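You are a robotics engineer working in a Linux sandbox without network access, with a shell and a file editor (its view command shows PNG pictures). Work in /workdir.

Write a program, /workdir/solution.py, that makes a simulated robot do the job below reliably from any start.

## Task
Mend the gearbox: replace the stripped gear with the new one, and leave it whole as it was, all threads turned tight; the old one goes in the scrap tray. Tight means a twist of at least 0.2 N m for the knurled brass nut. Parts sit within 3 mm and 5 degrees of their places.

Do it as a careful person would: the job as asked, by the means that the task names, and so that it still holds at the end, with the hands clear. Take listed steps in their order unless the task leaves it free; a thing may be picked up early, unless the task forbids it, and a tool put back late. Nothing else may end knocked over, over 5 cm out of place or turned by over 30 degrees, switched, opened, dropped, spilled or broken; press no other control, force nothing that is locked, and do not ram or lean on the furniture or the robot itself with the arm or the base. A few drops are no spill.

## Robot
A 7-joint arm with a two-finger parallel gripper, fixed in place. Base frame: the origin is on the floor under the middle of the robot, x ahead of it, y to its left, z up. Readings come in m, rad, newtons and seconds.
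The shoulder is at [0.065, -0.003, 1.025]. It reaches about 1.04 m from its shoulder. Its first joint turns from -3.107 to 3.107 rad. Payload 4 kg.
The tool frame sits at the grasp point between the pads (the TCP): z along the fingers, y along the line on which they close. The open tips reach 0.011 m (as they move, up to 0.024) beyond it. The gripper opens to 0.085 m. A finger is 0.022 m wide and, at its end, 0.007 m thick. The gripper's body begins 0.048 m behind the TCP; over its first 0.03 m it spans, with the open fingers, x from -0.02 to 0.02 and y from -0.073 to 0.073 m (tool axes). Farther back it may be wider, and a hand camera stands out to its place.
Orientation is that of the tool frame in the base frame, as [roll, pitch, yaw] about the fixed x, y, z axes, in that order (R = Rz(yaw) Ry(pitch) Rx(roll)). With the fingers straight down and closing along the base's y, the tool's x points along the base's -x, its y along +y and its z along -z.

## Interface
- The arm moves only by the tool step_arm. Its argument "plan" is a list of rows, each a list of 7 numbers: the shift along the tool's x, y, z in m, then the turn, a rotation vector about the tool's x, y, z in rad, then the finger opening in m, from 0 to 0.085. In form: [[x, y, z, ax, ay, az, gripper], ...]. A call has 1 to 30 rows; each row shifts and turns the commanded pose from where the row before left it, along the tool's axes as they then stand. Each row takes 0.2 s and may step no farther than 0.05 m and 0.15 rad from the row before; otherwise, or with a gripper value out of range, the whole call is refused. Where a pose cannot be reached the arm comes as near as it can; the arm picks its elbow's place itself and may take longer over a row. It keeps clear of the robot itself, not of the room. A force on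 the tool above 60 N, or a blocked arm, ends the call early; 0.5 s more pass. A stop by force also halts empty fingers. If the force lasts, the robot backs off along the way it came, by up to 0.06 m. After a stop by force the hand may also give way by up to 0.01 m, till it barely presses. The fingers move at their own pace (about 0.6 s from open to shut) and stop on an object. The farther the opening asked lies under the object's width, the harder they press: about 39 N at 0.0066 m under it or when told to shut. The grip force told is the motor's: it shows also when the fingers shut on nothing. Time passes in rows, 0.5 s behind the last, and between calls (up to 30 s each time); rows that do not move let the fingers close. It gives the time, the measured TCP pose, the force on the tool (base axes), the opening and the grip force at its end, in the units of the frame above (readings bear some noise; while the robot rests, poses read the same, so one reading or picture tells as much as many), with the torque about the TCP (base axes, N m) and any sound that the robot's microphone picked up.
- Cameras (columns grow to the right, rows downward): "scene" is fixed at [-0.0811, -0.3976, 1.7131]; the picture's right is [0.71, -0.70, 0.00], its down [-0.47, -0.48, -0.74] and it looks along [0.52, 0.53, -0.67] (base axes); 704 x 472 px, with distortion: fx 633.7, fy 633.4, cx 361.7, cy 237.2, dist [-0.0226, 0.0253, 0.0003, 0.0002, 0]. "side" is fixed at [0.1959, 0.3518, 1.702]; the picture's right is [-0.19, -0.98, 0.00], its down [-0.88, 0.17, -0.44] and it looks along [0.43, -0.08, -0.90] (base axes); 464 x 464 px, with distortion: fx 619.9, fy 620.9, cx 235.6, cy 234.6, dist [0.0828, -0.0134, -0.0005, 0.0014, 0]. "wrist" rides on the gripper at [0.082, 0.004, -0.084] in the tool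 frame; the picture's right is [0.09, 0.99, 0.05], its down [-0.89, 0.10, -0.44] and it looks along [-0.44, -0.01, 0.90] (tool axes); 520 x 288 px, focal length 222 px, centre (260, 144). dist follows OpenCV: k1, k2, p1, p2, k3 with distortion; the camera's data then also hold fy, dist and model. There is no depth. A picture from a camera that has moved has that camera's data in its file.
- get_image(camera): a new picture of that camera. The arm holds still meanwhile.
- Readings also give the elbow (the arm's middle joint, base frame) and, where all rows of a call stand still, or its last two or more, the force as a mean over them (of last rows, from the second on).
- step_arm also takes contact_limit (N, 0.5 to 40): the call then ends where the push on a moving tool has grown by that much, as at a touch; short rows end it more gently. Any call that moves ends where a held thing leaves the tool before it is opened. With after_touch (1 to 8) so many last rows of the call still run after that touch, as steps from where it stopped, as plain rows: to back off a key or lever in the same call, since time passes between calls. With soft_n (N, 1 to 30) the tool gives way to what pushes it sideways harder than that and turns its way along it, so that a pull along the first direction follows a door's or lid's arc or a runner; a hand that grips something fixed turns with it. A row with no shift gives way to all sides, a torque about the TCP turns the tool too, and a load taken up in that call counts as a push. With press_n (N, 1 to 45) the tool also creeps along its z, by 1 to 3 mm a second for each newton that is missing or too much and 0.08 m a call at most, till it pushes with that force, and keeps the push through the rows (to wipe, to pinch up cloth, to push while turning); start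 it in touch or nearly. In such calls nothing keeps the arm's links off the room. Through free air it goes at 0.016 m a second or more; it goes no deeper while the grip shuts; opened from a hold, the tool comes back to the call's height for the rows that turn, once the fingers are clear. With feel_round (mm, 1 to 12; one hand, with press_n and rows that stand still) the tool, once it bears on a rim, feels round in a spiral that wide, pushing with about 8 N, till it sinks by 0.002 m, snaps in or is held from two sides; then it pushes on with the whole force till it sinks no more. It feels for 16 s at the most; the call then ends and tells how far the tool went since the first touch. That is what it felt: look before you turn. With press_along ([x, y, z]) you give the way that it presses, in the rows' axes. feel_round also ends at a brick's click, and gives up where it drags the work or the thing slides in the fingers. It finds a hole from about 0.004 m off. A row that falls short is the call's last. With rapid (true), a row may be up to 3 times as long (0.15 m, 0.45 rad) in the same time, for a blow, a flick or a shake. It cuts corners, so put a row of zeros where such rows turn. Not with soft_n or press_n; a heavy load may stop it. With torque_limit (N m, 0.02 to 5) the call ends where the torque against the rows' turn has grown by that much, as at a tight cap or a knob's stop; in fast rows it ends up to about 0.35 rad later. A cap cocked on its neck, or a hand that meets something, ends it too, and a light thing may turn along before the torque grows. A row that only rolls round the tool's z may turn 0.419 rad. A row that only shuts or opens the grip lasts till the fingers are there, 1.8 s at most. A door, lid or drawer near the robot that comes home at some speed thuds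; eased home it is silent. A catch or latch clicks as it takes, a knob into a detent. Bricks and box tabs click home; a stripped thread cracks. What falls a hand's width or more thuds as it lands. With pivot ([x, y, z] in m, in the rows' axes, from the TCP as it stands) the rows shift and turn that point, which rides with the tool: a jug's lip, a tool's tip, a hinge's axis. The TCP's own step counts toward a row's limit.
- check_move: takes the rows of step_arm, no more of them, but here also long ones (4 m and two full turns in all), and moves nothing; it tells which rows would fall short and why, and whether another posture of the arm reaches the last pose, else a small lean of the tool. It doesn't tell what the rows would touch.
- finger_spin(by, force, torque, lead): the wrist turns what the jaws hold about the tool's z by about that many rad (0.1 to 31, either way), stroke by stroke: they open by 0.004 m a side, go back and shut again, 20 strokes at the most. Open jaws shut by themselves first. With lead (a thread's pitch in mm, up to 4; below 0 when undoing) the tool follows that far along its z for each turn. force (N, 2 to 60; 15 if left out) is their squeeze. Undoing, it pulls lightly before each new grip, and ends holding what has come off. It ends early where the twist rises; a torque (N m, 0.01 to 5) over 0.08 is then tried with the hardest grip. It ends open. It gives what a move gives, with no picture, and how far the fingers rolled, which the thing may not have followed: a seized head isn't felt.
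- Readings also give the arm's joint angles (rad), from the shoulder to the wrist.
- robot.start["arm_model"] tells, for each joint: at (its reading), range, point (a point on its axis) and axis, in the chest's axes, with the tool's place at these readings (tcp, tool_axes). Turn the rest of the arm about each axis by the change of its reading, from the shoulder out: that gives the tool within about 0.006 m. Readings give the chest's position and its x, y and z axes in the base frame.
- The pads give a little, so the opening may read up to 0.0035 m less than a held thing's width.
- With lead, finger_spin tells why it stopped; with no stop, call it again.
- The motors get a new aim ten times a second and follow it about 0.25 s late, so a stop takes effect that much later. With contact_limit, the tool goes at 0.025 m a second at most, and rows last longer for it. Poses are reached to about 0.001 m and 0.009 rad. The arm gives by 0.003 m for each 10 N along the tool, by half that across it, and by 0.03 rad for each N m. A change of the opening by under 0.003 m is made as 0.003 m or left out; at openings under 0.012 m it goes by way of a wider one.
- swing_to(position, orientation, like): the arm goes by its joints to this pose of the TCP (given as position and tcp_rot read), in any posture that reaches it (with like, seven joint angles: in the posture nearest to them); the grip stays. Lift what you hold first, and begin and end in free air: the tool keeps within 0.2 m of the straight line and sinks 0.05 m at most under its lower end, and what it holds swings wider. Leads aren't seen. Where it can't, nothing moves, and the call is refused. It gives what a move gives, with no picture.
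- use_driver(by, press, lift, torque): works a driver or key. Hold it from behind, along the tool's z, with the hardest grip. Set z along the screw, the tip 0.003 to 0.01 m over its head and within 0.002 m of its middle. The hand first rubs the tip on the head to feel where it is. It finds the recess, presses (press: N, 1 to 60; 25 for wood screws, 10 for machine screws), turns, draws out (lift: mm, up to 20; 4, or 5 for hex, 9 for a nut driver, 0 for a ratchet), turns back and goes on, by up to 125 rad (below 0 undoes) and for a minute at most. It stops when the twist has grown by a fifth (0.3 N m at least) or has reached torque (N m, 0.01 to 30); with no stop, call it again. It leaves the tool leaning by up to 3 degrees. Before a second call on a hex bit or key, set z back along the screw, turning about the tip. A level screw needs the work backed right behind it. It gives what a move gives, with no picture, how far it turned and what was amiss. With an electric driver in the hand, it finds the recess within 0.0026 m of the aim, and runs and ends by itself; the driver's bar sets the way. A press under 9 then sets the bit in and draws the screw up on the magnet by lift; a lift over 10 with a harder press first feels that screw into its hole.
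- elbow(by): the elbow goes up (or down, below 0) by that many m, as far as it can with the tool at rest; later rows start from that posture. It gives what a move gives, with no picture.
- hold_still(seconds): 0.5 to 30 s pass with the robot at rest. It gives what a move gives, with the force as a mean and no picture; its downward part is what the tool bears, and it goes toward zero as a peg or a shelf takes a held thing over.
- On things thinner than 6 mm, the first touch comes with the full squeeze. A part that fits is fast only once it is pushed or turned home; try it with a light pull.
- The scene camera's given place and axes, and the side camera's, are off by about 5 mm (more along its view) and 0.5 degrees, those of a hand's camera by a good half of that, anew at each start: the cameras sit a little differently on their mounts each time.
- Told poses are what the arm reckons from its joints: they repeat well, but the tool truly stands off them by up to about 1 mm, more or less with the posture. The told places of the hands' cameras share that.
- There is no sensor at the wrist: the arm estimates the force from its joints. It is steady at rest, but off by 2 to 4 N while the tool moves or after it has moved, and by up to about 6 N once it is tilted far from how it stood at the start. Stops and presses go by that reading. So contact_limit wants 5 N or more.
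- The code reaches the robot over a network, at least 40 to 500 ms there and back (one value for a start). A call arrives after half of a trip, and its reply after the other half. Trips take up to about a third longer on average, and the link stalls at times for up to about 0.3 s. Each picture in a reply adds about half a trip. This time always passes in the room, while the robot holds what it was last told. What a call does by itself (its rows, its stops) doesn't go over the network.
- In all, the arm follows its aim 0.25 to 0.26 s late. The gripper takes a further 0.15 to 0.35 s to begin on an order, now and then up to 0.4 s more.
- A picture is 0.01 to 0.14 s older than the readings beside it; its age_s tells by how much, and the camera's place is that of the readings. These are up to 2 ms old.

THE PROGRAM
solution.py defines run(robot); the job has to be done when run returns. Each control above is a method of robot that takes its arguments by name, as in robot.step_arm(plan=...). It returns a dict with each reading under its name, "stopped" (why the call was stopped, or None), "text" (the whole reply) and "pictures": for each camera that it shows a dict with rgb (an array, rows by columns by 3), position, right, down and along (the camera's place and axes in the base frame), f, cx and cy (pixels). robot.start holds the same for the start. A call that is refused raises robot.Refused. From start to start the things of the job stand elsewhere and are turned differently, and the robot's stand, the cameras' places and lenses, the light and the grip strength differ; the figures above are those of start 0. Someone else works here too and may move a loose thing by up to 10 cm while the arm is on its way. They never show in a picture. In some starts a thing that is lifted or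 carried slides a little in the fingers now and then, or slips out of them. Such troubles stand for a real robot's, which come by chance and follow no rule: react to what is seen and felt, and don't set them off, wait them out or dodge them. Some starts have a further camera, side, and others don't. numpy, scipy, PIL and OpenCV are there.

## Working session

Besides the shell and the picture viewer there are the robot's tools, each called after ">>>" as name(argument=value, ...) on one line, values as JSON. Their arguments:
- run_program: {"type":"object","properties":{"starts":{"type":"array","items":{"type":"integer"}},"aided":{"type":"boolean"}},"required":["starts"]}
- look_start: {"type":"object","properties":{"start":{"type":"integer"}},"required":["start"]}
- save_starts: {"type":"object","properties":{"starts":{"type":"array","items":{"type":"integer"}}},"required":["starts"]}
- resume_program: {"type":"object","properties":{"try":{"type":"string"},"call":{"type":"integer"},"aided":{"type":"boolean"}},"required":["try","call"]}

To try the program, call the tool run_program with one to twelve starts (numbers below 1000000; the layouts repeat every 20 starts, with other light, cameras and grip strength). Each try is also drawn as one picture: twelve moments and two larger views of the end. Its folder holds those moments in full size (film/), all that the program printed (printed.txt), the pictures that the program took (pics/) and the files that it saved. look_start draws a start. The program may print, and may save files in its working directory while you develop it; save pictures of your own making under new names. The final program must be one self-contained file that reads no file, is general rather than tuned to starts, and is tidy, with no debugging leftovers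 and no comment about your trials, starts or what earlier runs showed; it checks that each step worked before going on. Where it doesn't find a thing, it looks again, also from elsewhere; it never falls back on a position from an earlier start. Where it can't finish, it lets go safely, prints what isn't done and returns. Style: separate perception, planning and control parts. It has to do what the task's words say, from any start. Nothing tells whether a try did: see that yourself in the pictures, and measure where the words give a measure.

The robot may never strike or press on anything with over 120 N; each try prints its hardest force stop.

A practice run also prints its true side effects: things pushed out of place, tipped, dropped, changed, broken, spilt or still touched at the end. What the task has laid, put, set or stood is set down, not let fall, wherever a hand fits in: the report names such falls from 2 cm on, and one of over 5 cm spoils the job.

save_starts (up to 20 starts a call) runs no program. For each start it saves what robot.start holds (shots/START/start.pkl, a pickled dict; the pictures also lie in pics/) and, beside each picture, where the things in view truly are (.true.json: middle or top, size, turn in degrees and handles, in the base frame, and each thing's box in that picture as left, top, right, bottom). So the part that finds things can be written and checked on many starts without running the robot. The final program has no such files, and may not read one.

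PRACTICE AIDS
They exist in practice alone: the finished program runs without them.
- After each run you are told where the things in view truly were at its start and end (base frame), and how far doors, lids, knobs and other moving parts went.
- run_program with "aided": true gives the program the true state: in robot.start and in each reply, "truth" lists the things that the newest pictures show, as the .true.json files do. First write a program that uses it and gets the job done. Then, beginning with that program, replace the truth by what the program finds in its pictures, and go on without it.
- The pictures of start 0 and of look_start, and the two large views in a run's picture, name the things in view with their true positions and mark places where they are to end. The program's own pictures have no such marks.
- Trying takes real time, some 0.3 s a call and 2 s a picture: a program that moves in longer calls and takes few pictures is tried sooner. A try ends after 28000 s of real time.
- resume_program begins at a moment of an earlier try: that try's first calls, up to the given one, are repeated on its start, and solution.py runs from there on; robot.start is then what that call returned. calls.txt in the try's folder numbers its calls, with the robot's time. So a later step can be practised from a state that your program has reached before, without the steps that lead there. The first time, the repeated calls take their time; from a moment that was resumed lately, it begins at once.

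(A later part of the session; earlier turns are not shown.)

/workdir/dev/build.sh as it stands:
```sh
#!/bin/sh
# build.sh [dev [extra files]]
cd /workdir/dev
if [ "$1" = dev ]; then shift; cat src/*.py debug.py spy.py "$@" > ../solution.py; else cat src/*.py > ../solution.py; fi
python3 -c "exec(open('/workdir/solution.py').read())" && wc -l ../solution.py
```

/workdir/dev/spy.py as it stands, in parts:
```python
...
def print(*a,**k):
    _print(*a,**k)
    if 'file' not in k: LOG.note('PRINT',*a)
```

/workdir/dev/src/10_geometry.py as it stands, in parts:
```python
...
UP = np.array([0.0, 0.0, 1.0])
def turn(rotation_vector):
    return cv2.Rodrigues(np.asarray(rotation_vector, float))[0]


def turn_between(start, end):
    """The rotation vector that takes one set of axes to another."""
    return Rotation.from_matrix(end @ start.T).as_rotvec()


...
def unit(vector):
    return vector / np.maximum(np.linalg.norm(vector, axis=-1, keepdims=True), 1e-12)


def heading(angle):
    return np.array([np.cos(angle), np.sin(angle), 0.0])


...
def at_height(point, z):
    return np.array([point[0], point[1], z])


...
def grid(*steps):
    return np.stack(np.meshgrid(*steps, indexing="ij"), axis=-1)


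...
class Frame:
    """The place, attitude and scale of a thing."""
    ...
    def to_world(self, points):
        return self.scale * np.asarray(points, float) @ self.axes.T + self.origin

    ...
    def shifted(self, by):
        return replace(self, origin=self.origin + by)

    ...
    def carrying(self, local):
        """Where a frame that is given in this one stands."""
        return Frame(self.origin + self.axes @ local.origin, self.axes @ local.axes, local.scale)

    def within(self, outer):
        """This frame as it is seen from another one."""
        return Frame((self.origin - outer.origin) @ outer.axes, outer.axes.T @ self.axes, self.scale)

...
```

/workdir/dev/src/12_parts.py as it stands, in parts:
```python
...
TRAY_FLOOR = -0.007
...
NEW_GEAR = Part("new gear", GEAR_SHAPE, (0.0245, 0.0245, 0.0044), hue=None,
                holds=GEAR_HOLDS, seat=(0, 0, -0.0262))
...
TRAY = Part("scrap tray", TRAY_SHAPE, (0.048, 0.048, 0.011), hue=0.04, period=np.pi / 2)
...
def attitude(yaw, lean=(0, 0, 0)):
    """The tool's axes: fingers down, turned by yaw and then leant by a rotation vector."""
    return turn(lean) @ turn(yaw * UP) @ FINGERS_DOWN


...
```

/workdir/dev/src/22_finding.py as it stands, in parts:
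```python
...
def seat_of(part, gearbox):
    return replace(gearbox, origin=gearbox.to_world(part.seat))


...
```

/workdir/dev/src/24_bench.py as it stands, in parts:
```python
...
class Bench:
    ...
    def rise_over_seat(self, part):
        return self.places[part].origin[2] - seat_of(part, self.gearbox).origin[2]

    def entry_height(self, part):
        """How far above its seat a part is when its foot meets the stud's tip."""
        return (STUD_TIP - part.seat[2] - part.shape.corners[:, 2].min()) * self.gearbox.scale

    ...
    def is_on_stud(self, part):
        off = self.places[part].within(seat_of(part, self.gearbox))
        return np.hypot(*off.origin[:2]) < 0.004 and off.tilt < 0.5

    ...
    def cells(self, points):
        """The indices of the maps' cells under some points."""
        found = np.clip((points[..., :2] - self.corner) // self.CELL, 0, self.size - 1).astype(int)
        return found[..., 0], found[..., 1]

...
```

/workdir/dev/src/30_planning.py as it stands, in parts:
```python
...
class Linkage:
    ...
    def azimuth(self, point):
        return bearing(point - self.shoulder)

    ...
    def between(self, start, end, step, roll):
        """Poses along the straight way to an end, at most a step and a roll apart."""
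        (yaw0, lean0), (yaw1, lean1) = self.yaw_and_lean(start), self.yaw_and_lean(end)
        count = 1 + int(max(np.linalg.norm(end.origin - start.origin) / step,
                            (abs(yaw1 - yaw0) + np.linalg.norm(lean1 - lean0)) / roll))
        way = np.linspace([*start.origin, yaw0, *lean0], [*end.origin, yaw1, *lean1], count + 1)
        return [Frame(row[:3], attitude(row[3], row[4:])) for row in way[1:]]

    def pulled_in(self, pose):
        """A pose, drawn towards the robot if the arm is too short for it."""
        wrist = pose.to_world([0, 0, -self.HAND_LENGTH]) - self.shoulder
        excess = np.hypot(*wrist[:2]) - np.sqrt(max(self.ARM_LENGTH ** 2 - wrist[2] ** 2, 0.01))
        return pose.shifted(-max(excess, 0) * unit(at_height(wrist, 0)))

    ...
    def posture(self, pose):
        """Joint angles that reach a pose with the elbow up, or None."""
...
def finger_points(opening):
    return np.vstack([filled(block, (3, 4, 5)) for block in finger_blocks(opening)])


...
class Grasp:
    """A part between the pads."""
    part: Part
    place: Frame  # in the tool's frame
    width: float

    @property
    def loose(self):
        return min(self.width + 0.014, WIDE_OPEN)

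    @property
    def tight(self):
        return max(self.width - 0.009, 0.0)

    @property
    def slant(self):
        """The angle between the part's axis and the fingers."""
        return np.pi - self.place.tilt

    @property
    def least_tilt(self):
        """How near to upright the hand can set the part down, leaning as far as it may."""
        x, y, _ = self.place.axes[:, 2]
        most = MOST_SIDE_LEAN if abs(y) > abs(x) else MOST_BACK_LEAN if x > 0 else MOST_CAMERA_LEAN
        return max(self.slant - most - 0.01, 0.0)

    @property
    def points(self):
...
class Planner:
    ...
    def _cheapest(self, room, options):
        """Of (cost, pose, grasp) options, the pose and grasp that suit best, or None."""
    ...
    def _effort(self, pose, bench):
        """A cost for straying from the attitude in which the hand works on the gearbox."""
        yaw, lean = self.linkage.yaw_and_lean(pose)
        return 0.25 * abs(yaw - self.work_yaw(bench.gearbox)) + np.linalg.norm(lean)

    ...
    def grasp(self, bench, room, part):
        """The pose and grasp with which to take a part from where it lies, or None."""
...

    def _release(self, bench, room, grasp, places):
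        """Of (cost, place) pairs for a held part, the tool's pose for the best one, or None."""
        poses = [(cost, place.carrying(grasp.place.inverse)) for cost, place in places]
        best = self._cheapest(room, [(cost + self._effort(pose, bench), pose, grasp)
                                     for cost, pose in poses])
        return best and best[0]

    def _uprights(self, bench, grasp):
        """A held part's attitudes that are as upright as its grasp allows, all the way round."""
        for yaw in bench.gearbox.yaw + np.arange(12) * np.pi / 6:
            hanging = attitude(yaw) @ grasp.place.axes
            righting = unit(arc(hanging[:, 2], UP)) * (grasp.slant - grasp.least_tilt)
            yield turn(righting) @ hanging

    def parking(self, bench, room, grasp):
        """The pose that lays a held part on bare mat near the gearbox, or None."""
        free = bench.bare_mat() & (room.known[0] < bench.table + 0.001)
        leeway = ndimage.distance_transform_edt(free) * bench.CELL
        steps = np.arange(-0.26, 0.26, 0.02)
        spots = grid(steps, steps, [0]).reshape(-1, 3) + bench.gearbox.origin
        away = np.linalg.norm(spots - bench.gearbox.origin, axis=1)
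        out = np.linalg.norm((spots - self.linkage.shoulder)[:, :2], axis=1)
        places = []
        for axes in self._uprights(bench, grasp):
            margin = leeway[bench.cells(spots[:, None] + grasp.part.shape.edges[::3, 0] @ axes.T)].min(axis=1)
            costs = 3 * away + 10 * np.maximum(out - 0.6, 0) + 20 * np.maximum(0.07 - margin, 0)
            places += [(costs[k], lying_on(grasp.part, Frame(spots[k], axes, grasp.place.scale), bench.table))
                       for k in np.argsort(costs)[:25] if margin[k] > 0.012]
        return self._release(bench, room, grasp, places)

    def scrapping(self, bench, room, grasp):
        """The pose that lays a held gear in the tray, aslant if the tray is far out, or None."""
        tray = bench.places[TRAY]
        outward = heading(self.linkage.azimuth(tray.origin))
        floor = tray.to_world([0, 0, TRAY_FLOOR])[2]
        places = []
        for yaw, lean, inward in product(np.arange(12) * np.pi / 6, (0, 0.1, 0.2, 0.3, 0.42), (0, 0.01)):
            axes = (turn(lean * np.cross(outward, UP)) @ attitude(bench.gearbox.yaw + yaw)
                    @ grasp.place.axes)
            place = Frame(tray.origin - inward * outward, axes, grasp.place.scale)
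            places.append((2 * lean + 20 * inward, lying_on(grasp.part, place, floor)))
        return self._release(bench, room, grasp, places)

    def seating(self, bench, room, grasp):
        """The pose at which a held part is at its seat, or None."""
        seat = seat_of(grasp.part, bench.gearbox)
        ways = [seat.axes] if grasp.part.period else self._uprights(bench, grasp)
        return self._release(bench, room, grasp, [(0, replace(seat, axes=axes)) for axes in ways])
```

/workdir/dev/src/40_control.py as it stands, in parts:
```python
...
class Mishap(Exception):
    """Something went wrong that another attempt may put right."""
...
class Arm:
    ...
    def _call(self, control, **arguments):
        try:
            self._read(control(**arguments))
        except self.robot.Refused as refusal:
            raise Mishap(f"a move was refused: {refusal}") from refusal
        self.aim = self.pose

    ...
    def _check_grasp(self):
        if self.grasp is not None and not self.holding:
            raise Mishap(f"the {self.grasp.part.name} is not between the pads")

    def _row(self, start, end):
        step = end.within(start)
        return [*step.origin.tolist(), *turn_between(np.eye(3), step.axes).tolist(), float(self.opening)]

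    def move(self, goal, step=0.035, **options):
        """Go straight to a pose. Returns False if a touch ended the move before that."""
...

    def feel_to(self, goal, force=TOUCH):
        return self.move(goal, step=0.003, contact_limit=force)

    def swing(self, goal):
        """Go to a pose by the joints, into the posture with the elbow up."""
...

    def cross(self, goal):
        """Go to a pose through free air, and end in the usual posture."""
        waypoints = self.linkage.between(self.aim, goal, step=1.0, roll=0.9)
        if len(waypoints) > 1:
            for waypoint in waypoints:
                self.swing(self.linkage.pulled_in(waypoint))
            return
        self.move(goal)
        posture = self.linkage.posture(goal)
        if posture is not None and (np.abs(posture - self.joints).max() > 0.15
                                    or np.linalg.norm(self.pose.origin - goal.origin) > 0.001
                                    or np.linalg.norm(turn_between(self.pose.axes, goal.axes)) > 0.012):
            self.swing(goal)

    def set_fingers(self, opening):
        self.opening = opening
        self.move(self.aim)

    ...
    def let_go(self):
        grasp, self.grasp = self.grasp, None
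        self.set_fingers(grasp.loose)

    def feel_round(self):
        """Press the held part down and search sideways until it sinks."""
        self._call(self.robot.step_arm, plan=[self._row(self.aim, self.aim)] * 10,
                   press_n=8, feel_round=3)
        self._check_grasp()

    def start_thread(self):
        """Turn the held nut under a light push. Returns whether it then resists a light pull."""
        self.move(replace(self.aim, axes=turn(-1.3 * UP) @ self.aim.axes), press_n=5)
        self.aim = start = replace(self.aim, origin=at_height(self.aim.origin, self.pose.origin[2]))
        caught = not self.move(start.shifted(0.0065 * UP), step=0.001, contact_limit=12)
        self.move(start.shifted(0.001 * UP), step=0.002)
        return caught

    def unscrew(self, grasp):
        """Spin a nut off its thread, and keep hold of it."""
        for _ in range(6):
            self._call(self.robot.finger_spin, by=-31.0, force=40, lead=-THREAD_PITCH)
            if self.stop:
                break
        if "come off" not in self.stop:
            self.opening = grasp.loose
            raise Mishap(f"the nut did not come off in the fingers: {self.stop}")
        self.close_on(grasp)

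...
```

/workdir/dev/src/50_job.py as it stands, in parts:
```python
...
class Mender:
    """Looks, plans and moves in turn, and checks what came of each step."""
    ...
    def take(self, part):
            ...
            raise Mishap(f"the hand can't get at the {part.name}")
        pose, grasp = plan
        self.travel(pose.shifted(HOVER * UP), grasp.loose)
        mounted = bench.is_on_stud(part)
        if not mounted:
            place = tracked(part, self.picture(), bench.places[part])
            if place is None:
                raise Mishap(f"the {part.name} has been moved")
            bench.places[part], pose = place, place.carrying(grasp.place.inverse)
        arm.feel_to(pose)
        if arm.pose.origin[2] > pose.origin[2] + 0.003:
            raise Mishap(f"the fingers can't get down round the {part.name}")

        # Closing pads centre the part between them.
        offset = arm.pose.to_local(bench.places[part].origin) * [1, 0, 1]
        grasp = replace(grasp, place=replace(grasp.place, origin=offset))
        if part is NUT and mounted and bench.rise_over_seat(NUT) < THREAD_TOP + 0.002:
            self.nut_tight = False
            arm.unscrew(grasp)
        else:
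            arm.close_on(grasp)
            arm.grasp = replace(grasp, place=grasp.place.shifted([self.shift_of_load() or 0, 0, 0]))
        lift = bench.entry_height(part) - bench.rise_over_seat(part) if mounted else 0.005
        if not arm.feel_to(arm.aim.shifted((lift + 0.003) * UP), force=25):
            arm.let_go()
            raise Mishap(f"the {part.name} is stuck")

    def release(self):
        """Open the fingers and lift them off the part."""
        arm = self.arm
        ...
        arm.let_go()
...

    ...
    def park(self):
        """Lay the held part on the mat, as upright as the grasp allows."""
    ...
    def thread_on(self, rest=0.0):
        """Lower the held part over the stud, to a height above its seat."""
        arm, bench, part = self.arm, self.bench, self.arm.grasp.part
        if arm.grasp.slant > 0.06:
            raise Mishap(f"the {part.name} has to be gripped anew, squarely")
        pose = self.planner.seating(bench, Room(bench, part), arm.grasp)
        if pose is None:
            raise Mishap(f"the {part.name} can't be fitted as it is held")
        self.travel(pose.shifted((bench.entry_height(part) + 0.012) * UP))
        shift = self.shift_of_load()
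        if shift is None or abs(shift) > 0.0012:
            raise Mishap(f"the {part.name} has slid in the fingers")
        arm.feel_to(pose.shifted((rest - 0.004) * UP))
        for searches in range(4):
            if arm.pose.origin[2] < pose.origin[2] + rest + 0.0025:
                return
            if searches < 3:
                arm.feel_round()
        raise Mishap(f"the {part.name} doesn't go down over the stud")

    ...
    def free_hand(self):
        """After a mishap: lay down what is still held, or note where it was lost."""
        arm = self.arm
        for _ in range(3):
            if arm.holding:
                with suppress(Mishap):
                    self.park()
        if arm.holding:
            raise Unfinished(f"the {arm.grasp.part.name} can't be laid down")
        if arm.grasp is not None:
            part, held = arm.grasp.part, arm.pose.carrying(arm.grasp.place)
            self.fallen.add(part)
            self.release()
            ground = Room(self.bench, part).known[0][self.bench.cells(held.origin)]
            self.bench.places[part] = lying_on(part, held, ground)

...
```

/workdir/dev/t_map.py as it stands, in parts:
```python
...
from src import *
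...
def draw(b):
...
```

View /workdir/view/a.png

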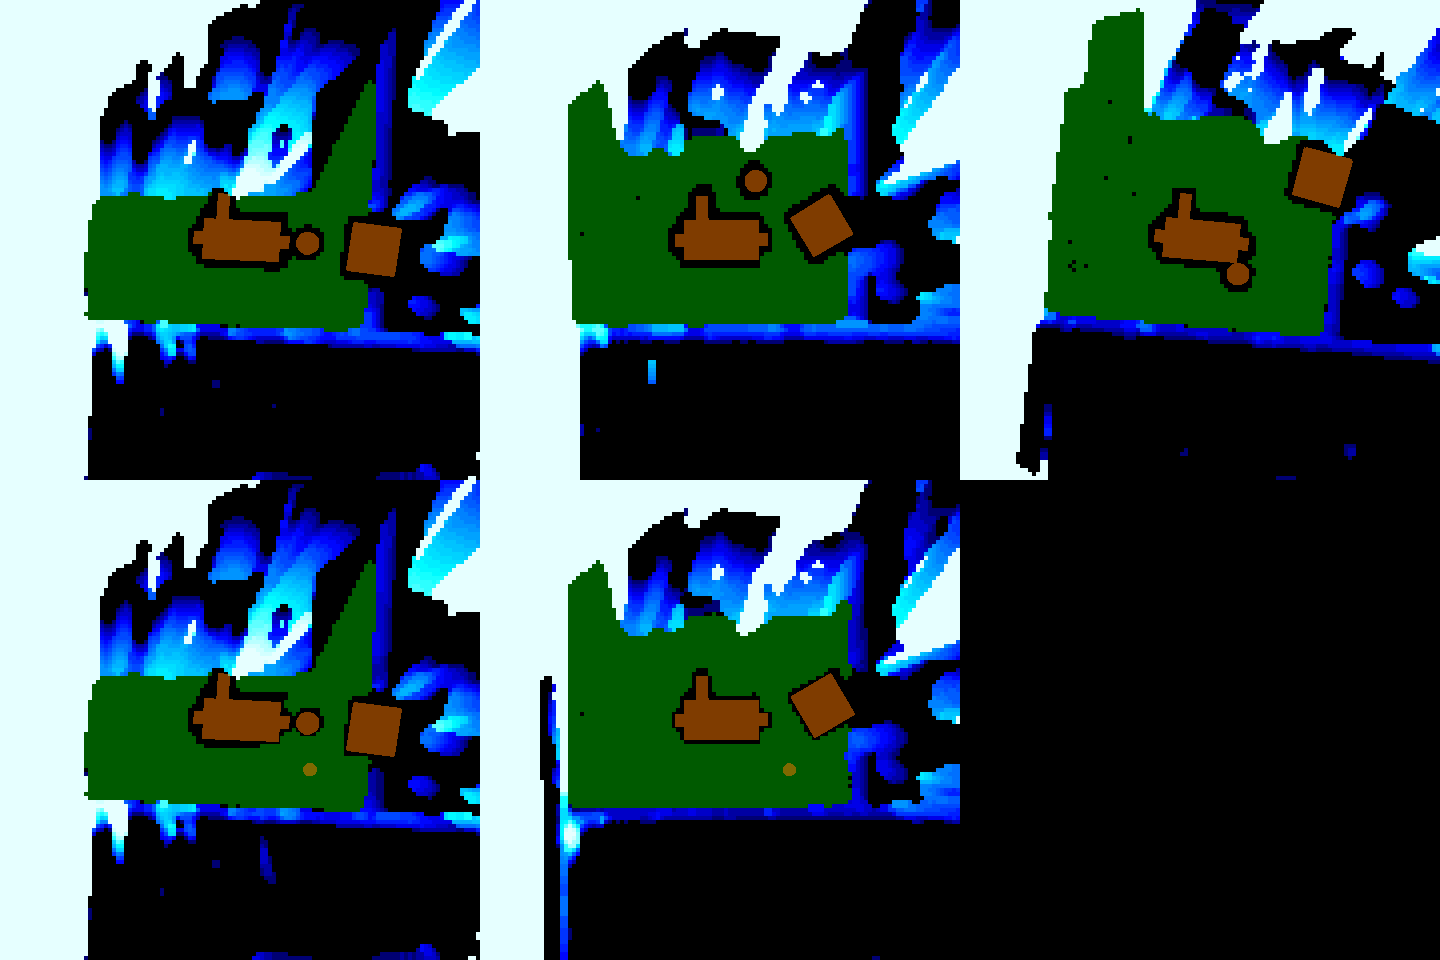

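```bash
cd /workdir && sed -n 69,76p runs/013_start1/calls.txt | cut -c1-300; cut -c1-200 runs/013_start9/log.txt | sed -n 60,200p | grep -v "swing_to\|set_fingers<travel"
```

```text
69 405.8 s step_arm
70 407.4 s step_arm
71 409.4 s step_arm
72 410.6 s step_arm
73 417.2 s step_arm
74 420.4 s step_arm
75 422.8 s step_arm
76 424.1 s step_arm
53 273.1  release<park  [0.4856, -0.0018, 0.7919] [3.138, 0.0, 1.48] F [-1.2, -0.2, -0.8] M -0.23 w 0.0383 0.0  
54 274.1  rise<travel  [0.4856, -0.0023, 0.829] [3.138, 0.0, 1.48] F [-0.5, 0.8, -1.6] M -0.01 w 0.0383 0.0  
56 276.9  cross<travel  [0.5047, -0.0768, 0.8304] [3.138, -0.002, 1.482] F [0.0, -1.1, 0.7] M 0.08 w 0.0853 0.0  
58 PIC 13 look_at wrist 
59 279.3  cross<travel  [0.4167, -0.0217, 0.8312] [3.14, 0.0, 1.482] F [0.1, -1.4, 1.0] M -0.05 w 0.0853 0.0  
60 PIC 14 look_at wrist 
  # best_match brass nut {'tumbled': False} (0.7881, '[486.1 -1.7 751.8 y0 t0]') 0.1s
  # === BRING bearing bridge park
  # grasp bearing bridge  ('[586.1 185.6 818.7 y85 t180]', 'G[0.0 -0.0 19.2 y180 t180]') 0.0s
61 280.6  rise<travel  [0.4167, -0.0219, 0.8498] [3.141, -0.001, 1.48] F [0.5, -2.2, 0.6] M -0.09 w 0.0853 0.1  
63 284.2  cross<travel  [0.5862, 0.1863, 0.8486] [-3.14, 0.002, 1.48] F [0.1, -0.4, -0.1] M -0.06 w 0.0351 0.0  
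64 285.0  travel<take  [0.5864, 0.1862, 0.8431] [-3.14, 0.0, 1.48] F [0.7, -0.7, 0.7] M 0.13 w 0.0351 0.1  
65 287.4  feel_to<take {'contact_limit': 6} [0.5866, 0.1859, 0.8182] [3.141, 0.0, 1.48] F [0.9, -1.4, -0.5] M 0.09 w 0.0351 0.1  
66 288.8  set_fingers<close_on  [0.5863, 0.1859, 0.8181] [-3.14, 0.0, 1.48] F [0.1, -1.5, -0.2] M 0.06 w 0.0213 36.1  
67 PIC 15 shift_of_load wrist bearing[0.586, 0.186, 0.8]y-95t0 stripped[0.585, 0.179, 0.784]y-95t0
  # shift_in_hand bearing bridge  0.0001 0.0s
68 291.4  feel_to<take {'contact_limit': 25} [0.5865, 0.1856, 0.8437] [-3.141, -0.001, 1.482] F [-0.1, -1.5, -1.1] M -0.02 w 0.0213 36.2  
  # parking  [485.4 238.2 765.7 y85 t180] 0.1s
69 292.3  rise<travel  [0.5866, 0.1854, 0.8507] [-3.142, -0.002, 1.48] F [0.0, -1.5, -1.7] M -0.16 w 0.0213 36.0  
70 293.7  cross<travel  [0.4856, 0.2384, 0.8508] [3.14, 0.0, 1.48] F [1.2, -0.9, 0.0] M -0.02 w 0.0213 35.8  
71 295.1  travel<park  [0.486, 0.2382, 0.7812] [-3.141, -0.002, 1.482] F [-1.0, -1.3, -0.5] M 0.08 w 0.0213 36.6  
72 298.0  lower_to<park {'contact_limit': 6} [0.4858, 0.2382, 0.7662] [-3.141, 0.0, 1.482] F [-0.9, -1.1, -0.2] M 0.2 w 0.0213 35.9  stopped in row 11: TOUCH
73 299.2  set_fingers<let_go  [0.4858, 0.2382, 0.7662] [-3.141, -0.002, 1.482] F [-0.7, -1.0, -0.4] M 0.2 w 0.0356 0.2  
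74 300.6  release<park  [0.4856, 0.2383, 0.7914] [-3.141, -0.002, 1.482] F [0.3, -0.6, 0.1] M -0.08 w 0.0356 0.0  
75 301.5  rise<travel  [0.4856, 0.239, 0.7978] [-3.14, 0.0, 1.482] F [1.1, -0.3, 0.7] M -0.3 w 0.0356 0.1  
77 304.3  cross<travel  [0.5039, 0.1643, 0.8277] [-3.14, -0.003, 1.482] F [1.5, -0.9, -1.0] M 0.08 w 0.0853 0.1  
78 PIC 16 look_at wrist 
79 305.7  cross<travel  [0.4172, 0.2193, 0.828] [3.14, 0.0, 1.482] F [0.4, 0.7, 0.5] M -0.16 w 0.0853 0.1  
81 PIC 17 look_at wrist 
  # best_match bearing bridge {'tumbled': False} (0.8711, '[486.3 238.3 747.0 y-95 t0]') 0.5s
  # === BRING stripped gear scrap
  # grasp stripped gear  ('[585.4 178.0 807.9 y85 t180]', 'G[0.0 0.0 29.7 y180 t180]') 0.1s
82 308.2  rise<travel  [0.4168, 0.2181, 0.85] [-3.141, -0.002, 1.482] F [0.5, 0.2, 1.1] M -0.06 w 0.0853 0.2  
84 311.1  cross<travel  [0.586, 0.1779, 0.8491] [-3.138, -0.002, 1.482] F [-0.1, -1.1, -0.7] M 0.01 w 0.0335 0.1  
85 311.9  travel<take  [0.5852, 0.1785, 0.8324] [-3.14, 0.0, 1.482] F [0.0, -0.3, 0.8] M 0.16 w 0.0335 0.0  
86 314.3  feel_to<take {'contact_limit': 6} [0.5851, 0.1782, 0.8071] [-3.14, 0.0, 1.482] F [-0.1, 0.1, 0.2] M 0.11 w 0.0335 0.2  
87 315.5  set_fingers<close_on  [0.5853, 0.1782, 0.8074] [-3.14, 0.0, 1.482] F [0.2, 0.3, 0.2] M 0.17 w 0.0192 34.1  
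88 PIC 18 shift_of_load wrist stripped[0.585, 0.179, 0.784]y-95t0
  # shift_in_hand stripped gear  0.0004 0.0s
89 319.5  feel_to<take {'contact_limit': 25} [0.5855, 0.1786, 0.8543] [-3.14, 0.0, 1.482] F [-0.5, -0.7, -0.8] M -0.13 w 0.0192 34.3  
90 321.1  rise<travel  [0.5852, 0.178, 0.9732] [-3.141, -0.002, 1.48] F [-0.4, -1.7, -2.2] M -0.02 w 0.0192 34.2  
91 323.8  cross<travel  [0.6877, -0.1158, 1.0533] [-3.14, -0.002, 1.482] F [0.7, 0.1, -0.6] M 0.05 w 0.0192 33.9  
92 PIC 19 look_at wrist stripped[0.688, -0.116, 1.03]y-95t0
93 325.5  cross<travel  [0.6092, -0.1057, 0.9731] [3.14, 0.0, 1.482] F [0.1, -1.4, -0.1] M -0.05 w 0.0192 34.4  
95 327.5  travel<look_at  [0.609, -0.1059, 0.9179] [-3.14, 0.0, 1.482] F [0.5, -0.8, -0.5] M 0.15 w 0.0192 34.3  
96 PIC 20 look_at wrist stripped[0.609, -0.106, 0.894]y-95t0
  # best_match scrap tray {'tumbled': False} (0.8073, '[713.8 -66.6 753.0 y74 t0]') 0.1s
  # best_match brass nut {'tumbled': False} (0.0998, '[377.7 6.1 751.8 y-0 t0]') 0.1s
  # scrapping  [713.9 -66.7 779.3 y145 t180] 0.0s
97 328.9  rise<travel  [0.6092, -0.1064, 0.9205] [3.142, 0.0, 1.482] F [0.5, -0.4, 0.2] M -0.03 w 0.0192 34.2  
100 334.6  travel<scrap  [0.7144, -0.0667, 0.847] [-3.14, 0.0, 2.525] F [0.5, -1.9, 0.0] M 0.28 w 0.0192 34.0  
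101 337.8  feel_to<travel {'contact_limit': 6} [0.7139, -0.0664, 0.8086] [-3.14, 0.0, 2.525] F [0.4, -1.4, 0.4] M 0.19 w 0.0192 33.5  
102 PIC 21 scrap wrist stripped[0.714, -0.066, 0.785]y-35t0
  # tracked scrap tray  [712.7 -65.8 753.0 y75 t0] 0.0s
103 342.3  lower_to<scrap {'contact_limit': 6} [0.7142, -0.0661, 0.7792] [-3.14, 0.0, 2.525] F [-0.3, -1.2, 1.1] M 0.19 w 0.0192 34.3  stopped in row 19: TOUCH
104 343.6  set_fingers<let_go  [0.7142, -0.0661, 0.7792] [-3.14, 0.0, 2.525] F [-0.2, -0.9, 0.9] M 0.18 w 0.0332 0.0  
105 345.1  release<scrap  [0.7136, -0.0667, 0.8044] [-3.14, 0.002, 2.525] F [0.0, 0.1, 0.5] M -0.24 w 0.0332 0.0  
106 347.4  rise<travel  [0.7137, -0.0665, 0.9829] [-3.14, 0.0, 2.525] F [-0.1, -1.9, 0.1] M -0.05 w 0.0332 0.1  
110 PIC 22 look_at wrist 
111 354.8  cross<travel  [0.6442, -0.0857, 0.9383] [3.142, 0.003, 1.481] F [-0.3, -0.4, -0.4] M 0.05 w 0.0853 0.0  
112 356.6  travel<look_at  [0.6449, -0.0857, 0.8305] [-3.138, 0.002, 1.48] F [-0.4, -1.8, 0.5] M 0.2 w 0.0853 0.0  
113 PIC 23 look_at wrist 
  # best_match stripped gear {'tumbled': False} (0.6054, '[715.9 -67.8 746.4 y-0 t0]') 0.0s
  # best_match stripped gear {'tumbled': True} (0.9414, '[714.6 -66.6 750.0 y-0 t1]') 1.0s
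  # === BRING new gear fit
114 359.3  cross<travel  [0.5351, 0.0279, 0.8275] [3.14, 0.003, 1.48] F [-0.4, 0.4, -1.1] M 0.08 w 0.0853 0.1  
116 PIC 24 look_at wrist 
117 361.6  cross<travel  [0.4478, 0.0824, 0.8265] [3.14, 0.004, 1.482] F [0.9, -0.4, -0.7] M 0.21 w 0.0853 0.1  
118 PIC 25 look_at wrist 
  # best_match new gear {'tumbled': False} (1.015, '[516.7 102.1 746.4 y1 t0]') 0.1s
  # grasp new gear  ('[516.7 102.1 776.0 y25 t180]', 'G[0.0 -0.0 29.7 y24 t180]') 0.1s
122 369.0  travel<take  [0.5163, 0.1022, 0.8006] [-3.14, 0.003, 0.44] F [-1.6, -0.7, 0.0] M 0.09 w 0.0335 0.1  
123 PIC 26 take wrist new[0.516, 0.103, 0.752]y109t0
  # tracked new gear  [516.4 102.2 746.4 y1 t0] 0.0s
124 371.6  feel_to<take {'contact_limit': 6} [0.5164, 0.102, 0.7757] [-3.14, 0.002, 0.448] F [-0.6, -0.7, 0.9] M 0.15 w 0.0335 0.1  
125 372.8  set_fingers<close_on  [0.5164, 0.1019, 0.7756] [-3.14, 0.002, 0.448] F [-0.4, -0.7, 0.9] M 0.15 w 0.0192 33.6  
126 PIC 27 shift_of_load wrist new[0.517, 0.102, 0.752]y109t0
  # shift_in_hand new gear  -0.0001 0.0s
127 374.2  feel_to<take {'contact_limit': 25} [0.5165, 0.1016, 0.7842] [-3.14, 0.002, 0.448] F [-0.6, -0.4, 0.1] M -0.06 w 0.0192 34.2  
  # seating  [585.4 177.9 807.5 y85 t180] 0.0s
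128 375.8  rise<travel  [0.517, 0.1019, 0.8604] [-3.14, 0.002, 0.448] F [0.1, -0.9, 0.0] M -0.18 w 0.0192 33.3  
131 PIC 28 shift_of_load wrist new[0.585, 0.178, 0.837]y162t9
  # shift_in_hand new gear  0.0019 0.0s
  # PRINT Trying again: the new gear has slid in the fingers.
  # parking  [585.4 -2.1 775.7 y85 t180] 0.1s
132 382.1  cross<travel  [0.5857, -0.0019, 0.8607] [-3.14, 0.0, 1.482] F [0.9, -1.1, -0.1] M -0.03 w 0.0189 32.2  
133 383.5  travel<park  [0.5857, -0.0025, 0.791] [-3.14, 0.002, 1.482] F [-0.2, -1.2, 0.6] M 0.09 w 0.0189 31.7  
134 386.2  lower_to<park {'contact_limit': 6} [0.5853, -0.0026, 0.7793] [-3.14, 0.004, 1.482] F [-0.7, -0.9, 1.1] M -0.02 w 0.0189 31.4  stopped in row 10: TOUCH
135 387.4  set_fingers<let_go  [0.5854, -0.0026, 0.7794] [-3.14, 0.002, 1.482] F [-0.6, -1.0, 1.3] M -0.02 w 0.0327 0.0  
136 388.8  release<park  [0.5855, -0.0022, 0.8052] [-3.14, 0.002, 1.482] F [-0.3, -0.7, 1.2] M -0.09 w 0.0327 0.1  
137 389.6  rise<travel  [0.5858, -0.0021, 0.8203] [-3.14, 0.002, 1.482] F [0.8, -0.7, 0.3] M -0.17 w 0.0327 0.1  
139 392.4  cross<travel  [0.6037, -0.0775, 0.83] [-3.138, 0.0, 1.482] F [-0.1, -1.3, -0.3] M 0.19 w 0.0848 0.0  
140 PIC 29 look_at wrist 
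141 394.5  cross<travel  [0.5174, -0.0227, 0.8306] [-3.14, 0.002, 1.482] F [-0.1, -0.9, -1.0] M -0.02 w 0.0848 0.1  
143 PIC 30 look_at wrist 
  # best_match new gear {'tumbled': False} (0.959, '[585.3 -2.3 746.4 y-0 t0]') 0.1s
  # grasp new gear  ('[585.3 -2.3 776.0 y85 t180]', 'G[-0.0 -0.0 29.7 y85 t180]') 0.1s
145 399.3  cross<travel  [0.5852, -0.0022, 0.802] [-3.141, 0.002, 1.482] F [-0.6, -1.3, -0.1] M -0.01 w 0.0327 0.0  
146 PIC 31 take wrist new[0.585, -0.002, 0.752]y159t0
  # tracked new gear  [585.0 -2.1 746.4 y0 t0] 0.0s
147 401.8  feel_to<take {'contact_limit': 6} [0.5844, -0.0025, 0.7761] [-3.138, 0.002, 1.482] F [-0.1, -0.4, -0.3] M 0.12 w 0.0327 0.1  
148 403.2  set_fingers<close_on  [0.5854, -0.0027, 0.7766] [-3.14, 0.002, 1.482] F [0.1, -0.5, -0.6] M 0.12 w 0.0184 34.1  
149 PIC 32 shift_of_load wrist new[0.585, -0.002, 0.752]y158t0
  # shift_in_hand new gear  0.0003 0.0s
150 405.4  feel_to<take {'contact_limit': 25} [0.5854, -0.0027, 0.7841] [-3.14, 0.002, 1.482] F [0.3, -0.8, -0.3] M -0.02 w 0.0184 34.0  
  # seating  [585.3 177.1 807.9 y85 t180] 0.0s
151 406.8  rise<travel  [0.5848, -0.0026, 0.8607] [-3.14, 0.002, 1.482] F [0.3, -0.2, -0.9] M -0.23 w 0.0184 34.0  
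152 409.4  cross<travel  [0.5859, 0.1768, 0.8627] [-3.142, -0.004, 1.482] F [1.1, -1.4, 0.0] M 0.19 w 0.0184 33.7  
153 PIC 33 shift_of_load wrist new[0.586, 0.178, 0.838]y158t0
  # shift_in_hand new gear  0.0001 0.0s
154 412.9  feel_to<thread_on {'contact_limit': 6} [0.5854, 0.1762, 0.8298] [-3.14, -0.004, 1.482] F [0.7, -2.7, 0.6] M 0.11 w 0.0184 33.8  stopped in row 14: TOUCH
155 430.0  feel_round<thread_on {'press_n': 8, 'feel_round': 3} [0.5846, 0.177, 0.8167] [3.131, -0.007, 1.483] F [0.7, -0.7, -0.4] M 0.15 w 0.0181 32.4 {'the tool went since the first touch': [-0.0012
156 437.5  feel_round<thread_on {'press_n': 8, 'feel_round': 3} [0.584, 0.1766, 0.8168] [3.111, -0.021, 1.489] F [2.3, -0.2, 0.7] M 0.21 w 0.0181 32.2 {'the tool went since the first touch': [-0.0007,
157 447.0  feel_round<thread_on {'press_n': 8, 'feel_round': 3} [0.5843, 0.1774, 0.808] [3.126, -0.007, 1.567] F [1.3, -2.1, 0.6] M 0.14 w 0.0181 31.4 {'the tool went since the first touch': [0.0005, 
158 448.2  set_fingers<let_go  [0.5842, 0.1774, 0.8078] [3.126, -0.005, 1.567] F [1.4, -1.6, -0.4] M 0.14 w 0.0332 0.0  
159 449.8  release<fit  [0.5845, 0.1772, 0.8333] [3.126, -0.007, 1.567] F [0.9, -1.9, -0.9] M 0.04 w 0.0332 0.1  
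160 450.8  rise<travel  [0.5845, 0.1772, 0.8374] [3.124, -0.007, 1.567] F [0.8, -1.3, -0.3] M -0.11 w 0.0332 0.0  
162 454.4  cross<travel  [0.6038, 0.105, 0.8573] [3.14, -0.002, 1.484] F [0.4, -0.3, -0.6] M -0.17 w 0.0853 0.1  
```

```bash
cd /workdir && cat > dev/x_drift.py <<'E'

def _run(robot):
    m=Mender(robot); a=m.arm
    def rep(t): print(t,np.round((a.pose.origin-a.aim.origin)*1e3,1),np.round(turn_between(a.aim.axes,a.pose.axes)*1e3),file=LOG.g)
    LOG.g=open('out.txt','w')
    P=Frame(np.array([0.58,0.15,1.0]),attitude(-1.57))
    a.swing(P); rep('swing')
    for k in range(6): a.move(a.aim.shifted(-0.01*UP),step=0.003); rep('plain down')
    a.move(P); rep('up')
    for k in range(6): a.feel_to(a.aim.shifted(-0.01*UP)); rep('feel down')
    a.move(P); rep('up')
    a.move(P); rep('stay')
    for k in range(2): a.move(a.aim.shifted(-0.01*UP),step=0.003); rep('plain down')
    a.swing(P); rep('swing')
    for k in range(6): a.feel_to(a.aim.shifted(0.01*UP),force=25); rep('feel up')
    a.move(P); rep('down')
    a.swing(P); rep('swing')
    for d in ([1,0,0],[-1,0,0],[0,1,0],[0,-1,0]):
        for k in range(5): a.move(a.aim.shifted(0.0003*np.array(d))); rep('nudge %s'%d)
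    for d in ([1,0,0],[-1,0,0],[0,1,0],[0,-1,0]):
        a.move(P.shifted(-0.05*np.array(d))); a.move(P); rep('arrive along %s'%d)
        for k in range(2): a.move(a.aim); rep('  stay')
        for k in range(3): a.move(a.aim.shifted(-0.006*UP),step=0.002); rep('  plain down')
    LOG.g.close()
E
dev/build.sh dev x_drift.py
```

```text
1731 ../solution.py
```

>>> run_program(starts=[1], aided=true)

```text
start 1: the program ran to its end; ended at 84 s after 75 calls; force stops 0; side effects: none; picture: runs/014_start1/film.png
truly, at the start (base frame, m): output gear middle [0.633, 0.218, 0.777], turned -93.0 degrees; new gear middle [0.628, 0.127, 0.744], turned -61.0 degrees; bearing bridge middle [0.636, 0.27, 0.793], turned -93.0 degrees; knurled brass nut middle [0.635, 0.263, 0.806], turned -93.0 degrees; stripped gear middle [0.635, 0.263, 0.777], turned -93.0 degrees; scrap tray top [0.616, -0.01, 0.738], turned -98.0 degrees
truly, at the end (base frame, m): output gear middle [0.633, 0.218, 0.777], turned -93.0 degrees; new gear middle [0.628, 0.127, 0.744], turned -61.0 degrees; bearing bridge middle [0.636, 0.27, 0.793], turned -93.0 degrees; knurled brass nut middle [0.635, 0.263, 0.806], turned -93.0 degrees; stripped gear middle [0.635, 0.263, 0.777], turned -93.0 degrees; scrap tray top [0.616, -0.01, 0.738], turned -98.0 degrees; scrap tray middle [0.616, -0.01, 0.745], turned -98.0 degrees; square pillar middle [0.708, -0.097, 0.801], turned -116.0 degrees; leaflet middle [0.843, 0.34, 0.87], turned -92.0 degrees; knurled nut middle [0.5, -0.104, 0.741], turned -63.0 degrees; pillar stand middle [0.708, -0.097, 0.744], turned -116.0 degrees; red lamp middle [0.589, -0.148, 0.746], turned -103.0 degrees
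real 36 cpu 0
```

```bash
cd /workdir && cat runs/014_start1/out.txt
```

```text
swing [ 0.3 -0.1 -0.4] [-2.  4.  2.]
plain down [ 0.5 -0.1  0.1] [-2.  4.  2.]
plain down [ 0.5  0.1 -0.5] [-2.  4.  2.]
plain down [ 0.4  0.  -0.1] [-2.  2.  2.]
plain down [0.4 0.2 0.2] [-2.  4.  2.]
plain down [ 0.3  0.1 -0.5] [-2.  4.  2.]
plain down [ 0.2 -0.1 -0.1] [-2.  4.  2.]
up [0.  0.1 0.6] [-2.  2.  2.]
feel down [0.6 0.  0. ] [-2.  4.  2.]
feel down [ 0.4  0.2 -0.1] [-2.  4.  2.]
feel down [0.  0.2 0. ] [-2.  4.  2.]
feel down [ 0.2  0.1 -0.2] [-2.  4.  2.]
feel down [-0.1  0.2 -0.6] [-2.  4.  2.]
feel down [0.  0.2 0. ] [-2.  4.  2.]
up [-0.3  0.3  0.1] [-2.  2.  4.]
stay [-0.1  0.3  0. ] [-2.  4.  2.]
plain down [-0.1  0.5  0.2] [-2.  4.  2.]
plain down [ 0.   0.2 -0.3] [-2.  2.  2.]
swing [-0.6  0.2  0. ] [-2.  2.  2.]
feel up [-0.5  0.4 -0.1] [-2.  2.  2.]
feel up [ 0.1 -0.2  0.1] [-2.  2.  2.]
feel up [-0.5  0.2 -0.1] [-2.  2.  2.]
feel up [-0.3  0.5  0.1] [-2.  2.  2.]
feel up [ 0.2  0.2 -0.3] [-2.  4.  2.]
feel up [0.4 0.3 0.4] [-2.  2.  4.]
down [ 0.   0.  -0.2] [-2.  4.  2.]
swing [-0.1  0.3 -0.2] [-2.  4.  2.]
nudge [1, 0, 0] [-0.4  0.3 -0.1] [-2.  2.  2.]
nudge [1, 0, 0] [-0.7  0.2 -0.2] [-2.  4.  2.]
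nudge [1, 0, 0] [ 0.1 -0.5 -0.5] [-2.  4.  2.]
nudge [1, 0, 0] [-0.3 -0.5 -0.5] [-2.  4.  2.]
nudge [1, 0, 0] [-0.2  0.3 -0.2] [-2.  4.  4.]
nudge [-1, 0, 0] [0.  0.  0.2] [-2.  2.  2.]
nudge [-1, 0, 0] [0.3 0.  0.1] [-2.  4.  2.]
nudge [-1, 0, 0] [0.6 0.  0.1] [-2.  4.  2.]
nudge [-1, 0, 0] [ 0.2  0.8 -0.1] [-2.  4.  2.]
nudge [-1, 0, 0] [-0.2 -0.3  0.1] [-2.  2.  2.]
nudge [0, 1, 0] [-0.2 -0.6 -0.1] [-2.  4.  2.]
nudge [0, 1, 0] [0.6 0.1 0. ] [-2.  4.  2.]
nudge [0, 1, 0] [ 0.6 -0.3  0.1] [-2.  4.  2.]
nudge [0, 1, 0] [-0.5  0.1  0.1] [-2.  2.  2.]
nudge [0, 1, 0] [-0.4 -0.3  0. ] [-2.  4.  2.]
nudge [0, -1, 0] [-0.4  0.   0. ] [-2.  4.  2.]
nudge [0, -1, 0] [-0.4  0.3  0. ] [-2.  4.  2.]
nudge [0, -1, 0] [0.3 0.2 0.3] [-2.  2.  4.]
nudge [0, -1, 0] [ 0.4  0.1 -0.1] [-2.  4.  2.]
nudge [0, -1, 0] [-0.3 -0.2  0. ] [-2.  2.  2.]
arrive along [1, 0, 0] [ 0.2  0.1 -0.9] [-2.  7.  2.]
  stay [0.1 0.  0.1] [-2.  4.  2.]
  stay [0.1 0.  0.2] [-2.  2.  2.]
  plain down [ 0.3  0.  -0.2] [-2.  4.  2.]
  plain down [ 0.  -0.2 -0.4] [-2.  4.  2.]
  plain down [ 0.4  0.3 -0.2] [-2.  4.  2.]
arrive along [-1, 0, 0] [-0.4  0.   0.7] [-2.  2.  4.]
  stay [ 0.  -0.2  0.3] [-2.  4.  2.]
  stay [ 0.  -0.2  0.3] [-2.  4.  2.]
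  plain down [ 0.4  0.  -0.1] [-2.  2.  2.]
  plain down [ 0.   0.  -0.5] [-2.  4.  2.]
  plain down [0.2 0.  0.5] [-2.  4.  2.]
arrive along [0, 1, 0] [-0.3 -0.2 -0.8] [-4.  4.  0.]
  stay [-0.3 -0.2 -0.4] [-2.  2.  0.]
  stay [-0.3 -0.2 -0.4] [-2.  2.  0.]
  plain down [ 0.2 -0.5 -0.4] [-2.  2.  0.]
  plain down [-0.1 -0.2  0.2] [-2.  2.  0.]
  plain down [ 0.3 -0.2 -0.2] [-2.  2.  0.]
arrive along [0, -1, 0] [-0.4  0.6  0.5] [2. 2. 1.]
  stay [-0.2  0.4 -0.3] [-1.  2.  1.]
  stay [-0.2  0.4 -0.2] [-1.  2.  1.]
  plain down [-0.4  0.  -0.6] [-1.  2.  1.]
  plain down [-0.3  0.3 -0.1] [-1.  2.  1.]
  plain down [0.  0.5 0.1] [-1.  2.  1.]
```

```bash
cd /workdir
python3 - <<'E'
import re
def sub(f,a,b):
    s=open(f).read(); assert s.count(a)==1,(f,a,s.count(a)); open(f,'w').write(s.replace(a,b))
f='dev/src/40_control.py'
s=open(f).read()
a=s.index('    def _row(self'); b=s.index('    def feel_to(')
s=s[:a]+'''    def _rows(self, way):
        """Rows along some poses, rounded as the robot takes them, and the pose where they end."""
        rows, pose = [], self.aim
        for waypoint in way:
            step = waypoint.within(pose)
            shift, rotation = step.origin.round(4), turn_between(np.eye(3), step.axes).round(3)
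            rows.append([*shift.tolist(), *rotation.tolist(), round(float(self.opening), 4)])
            pose = pose.carrying(Frame(shift, turn(rotation)))
        return rows, pose

    def move(self, goal, step=0.035, **options):
        """Go straight to a pose. Returns False if a touch ended the move before that."""
        way = self.linkage.between(self.aim, goal, step, roll=0.14)
        line = unit(goal.origin - self.aim.origin)
        for first in range(0, len(way), 30):
            rows, end = self._rows(way[first:first + 30])
            self._call(self.robot.step_arm, plan=rows, **options)
            if not self.stop:
                self.aim = end
                if "press_n" not in options and np.linalg.norm(self.pose.origin - end.origin) > 0.008:
                    self.stop = "the hand is held back"
            elif "row's line" in self.stop:
                self.aim = goal.shifted(line * (line @ (self.pose.origin - goal.origin)))
            self._check_grasp()
            if self.stop and "contact_limit" not in options:
                raise Mishap(f"a move was cut short: {self.stop}")
            if self.stop:
                return False
        return True

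'''+s[b:]
a=s.index('    def cross(self'); b=s.index('    def set_fingers(')
s=s[:a]+'''    def cross(self, goal):
        """Go to a pose through free air, and end in the usual posture."""
        waypoints = self.linkage.between(self.aim, goal, step=1.0, roll=0.9)
        if len(waypoints) == 1:
            self.move(goal)
        for waypoint in waypoints:
            self.swing(self.linkage.pulled_in(waypoint))

'''+s[b:]
a=s.index('    def feel_round(self'); b=s.index('    def unscrew(')
s=s[:a]+'''    def feel_round(self):
        """Press the held part down and search sideways until it sinks."""
        self._call(self.robot.step_arm, plan=self._rows([self.aim] * 10)[0], press_n=8, feel_round=3)
        self._check_grasp()

    def press_and_turn(self, angle, force):
        self.move(replace(self.aim, axes=turn(angle * UP) @ self.aim.axes), press_n=force)
        self.aim = replace(self.aim, origin=at_height(self.aim.origin, self.pose.origin[2]))

    def start_thread(self):
        """Turn the held nut under a light push. Returns whether it then resists a light pull."""
        self.press_and_turn(-1.3, force=5)
        start = self.aim
        self.move(start.shifted(0.007 * UP), step=0.001, contact_limit=15)
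        caught = self.pose.origin[2] < start.origin[2] + 0.0012
        self.move(start.shifted(0.001 * UP), step=0.002)
        return caught

'''+s[b:]
open(f,'w').write(s)

f='dev/src/30_planning.py'
s=open(f).read()
a=s.index('    def _release(self'); b=s.index('    def _uprights(')
s=s[:a]+'''    def _release(self, bench, room, grasp, poses):
        """The best of some (cost, pose) pairs at which to let go of a part, or None."""
        best = self._cheapest(room, [(cost + self._effort(pose, bench), pose, grasp)
                                     for cost, pose in poses])
        return best and best[0]

'''+s[b:]
s=s.replace('''    @property
    def points(self):
        return self.place.to_world(np.vstack([self.part.shape.edges[:, 0], self.part.shape.corners]))
''','''    @property
    def points(self):
        return self.place.to_world(np.vstack([self.part.shape.edges[:, 0], self.part.shape.corners]))

    def pose_for(self, place):
        """The tool's pose at which the part is at a place."""
        return place.carrying(self.place.inverse)

    def touching_down(self, axes):
        """The tool's pose that has the part so turned over the origin, with nothing below z = 0."""
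        pose = self.pose_for(Frame(np.zeros(3), axes))
        lowest = pose.to_world(np.vstack([self.points, finger_points(self.width)]))[:, 2].min()
        return pose.shifted(-lowest * UP)
''')
a=s.index('        steps = np.arange(-0.26')
s=s[:a]+'''        steps = np.arange(-0.26, 0.26, 0.02)
        offsets = grid(steps, steps, [0]).reshape(-1, 3)
        spots = offsets + at_height(bench.gearbox.origin, bench.table)
        out = np.linalg.norm((spots - self.linkage.shoulder)[:, :2], axis=1)
        remoteness = 3 * np.linalg.norm(offsets, axis=1) + 10 * np.maximum(out - 0.6, 0)
        poses = []
        for axes in self._uprights(bench, grasp):
            outline = spots[:, None] + grasp.part.shape.edges[::3, 0] @ axes.T
            margin = leeway[bench.cells(outline)].min(axis=1)
            costs = remoteness + 20 * np.maximum(0.07 - margin, 0)
            pose = grasp.touching_down(axes)
            poses += [(costs[k], pose.shifted(spots[k]))
                      for k in np.argsort(costs)[:25] if margin[k] > 0.012]
        return self._release(bench, room, grasp, poses)

    def scrapping(self, bench, room, grasp):
        """The pose that lays a held gear in the tray, aslant if the tray is far out, or None."""
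        floor = bench.places[TRAY].to_world([0, 0, TRAY_FLOOR])
        outward = heading(self.linkage.azimuth(floor))
        poses = []
        for yaw, lean in product(np.arange(12) * np.pi / 6, (0, 0.1, 0.2, 0.3, 0.42)):
            axes = attitude(bench.gearbox.yaw + yaw, lean * np.cross(outward, UP))
            pose = grasp.touching_down(axes @ grasp.place.axes)
            poses += [(2 * lean + 20 * inward, pose.shifted(floor - inward * outward))
                      for inward in (0, 0.01)]
        return self._release(bench, room, grasp, poses)

    def seating(self, bench, room, grasp):
        """The pose at which a held part is at its seat, or None."""
        seat = seat_of(grasp.part, bench.gearbox)
        ways = [seat.axes] if grasp.part.period else self._uprights(bench, grasp)
        return self._release(bench, room, grasp,
                             [(0, grasp.pose_for(replace(seat, axes=axes))) for axes in ways])
'''
open(f,'w').write(s)

f='dev/src/50_job.py'
sub(f,'place, place.carrying(grasp.place.inverse)','place, grasp.pose_for(place)')
sub(f,'''        lift = bench.entry_height(part) - bench.rise_over_seat(part) if mounted else 0.005
        if not arm.feel_to(arm.aim.shifted((lift + 0.003) * UP), force=25):
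            arm.let_go()
            raise Mishap(f"the {part.name} is stuck")
''','''        self.lift_free()

    def lift_free(self):
        """Draw the held part up off the stud or the bench; let go of it if it is stuck."""
        arm, bench, part = self.arm, self.bench, self.arm.grasp.part
        bench.places[part] = arm.pose.carrying(arm.grasp.place)
        depth = bench.entry_height(part) - bench.rise_over_seat(part) if bench.is_on_stud(part) else 0
        if not arm.feel_to(arm.aim.shifted((max(depth, 0) + 0.008) * UP), force=25):
            self.release()
            raise Mishap(f"the {part.name} is stuck")
''')
sub(f,'''                with suppress(Mishap):
                    self.park()
''','''                with suppress(Mishap):
                    self.lift_free()
                    self.park()
''')
sub(f,'''        arm.feel_to(pose.shifted((rest - 0.004) * UP))
        for searches in range(4):
            if arm.pose.origin[2] < pose.origin[2] + rest + 0.0025:
                return
            if searches < 3:
                arm.feel_round()
        raise Mishap''','''        bottom = pose.origin[2] + rest
        for twist in (0.13, -0.26, 0.26, -0.26, None):
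            arm.feel_to(replace(arm.aim, origin=at_height(arm.aim.origin, bottom - 0.005)), force=8)
            short = arm.pose.origin[2] - bottom
            if short < 0.0025:
                return
            if twist and part is NEW_GEAR and short < 0.012:  # its teeth stand on the others'
                arm.press_and_turn(twist, force=10)
            elif twist:
                arm.feel_round()
        raise Mishap''')
E
dev/build.sh dev
```

```text
1733 ../solution.py
```

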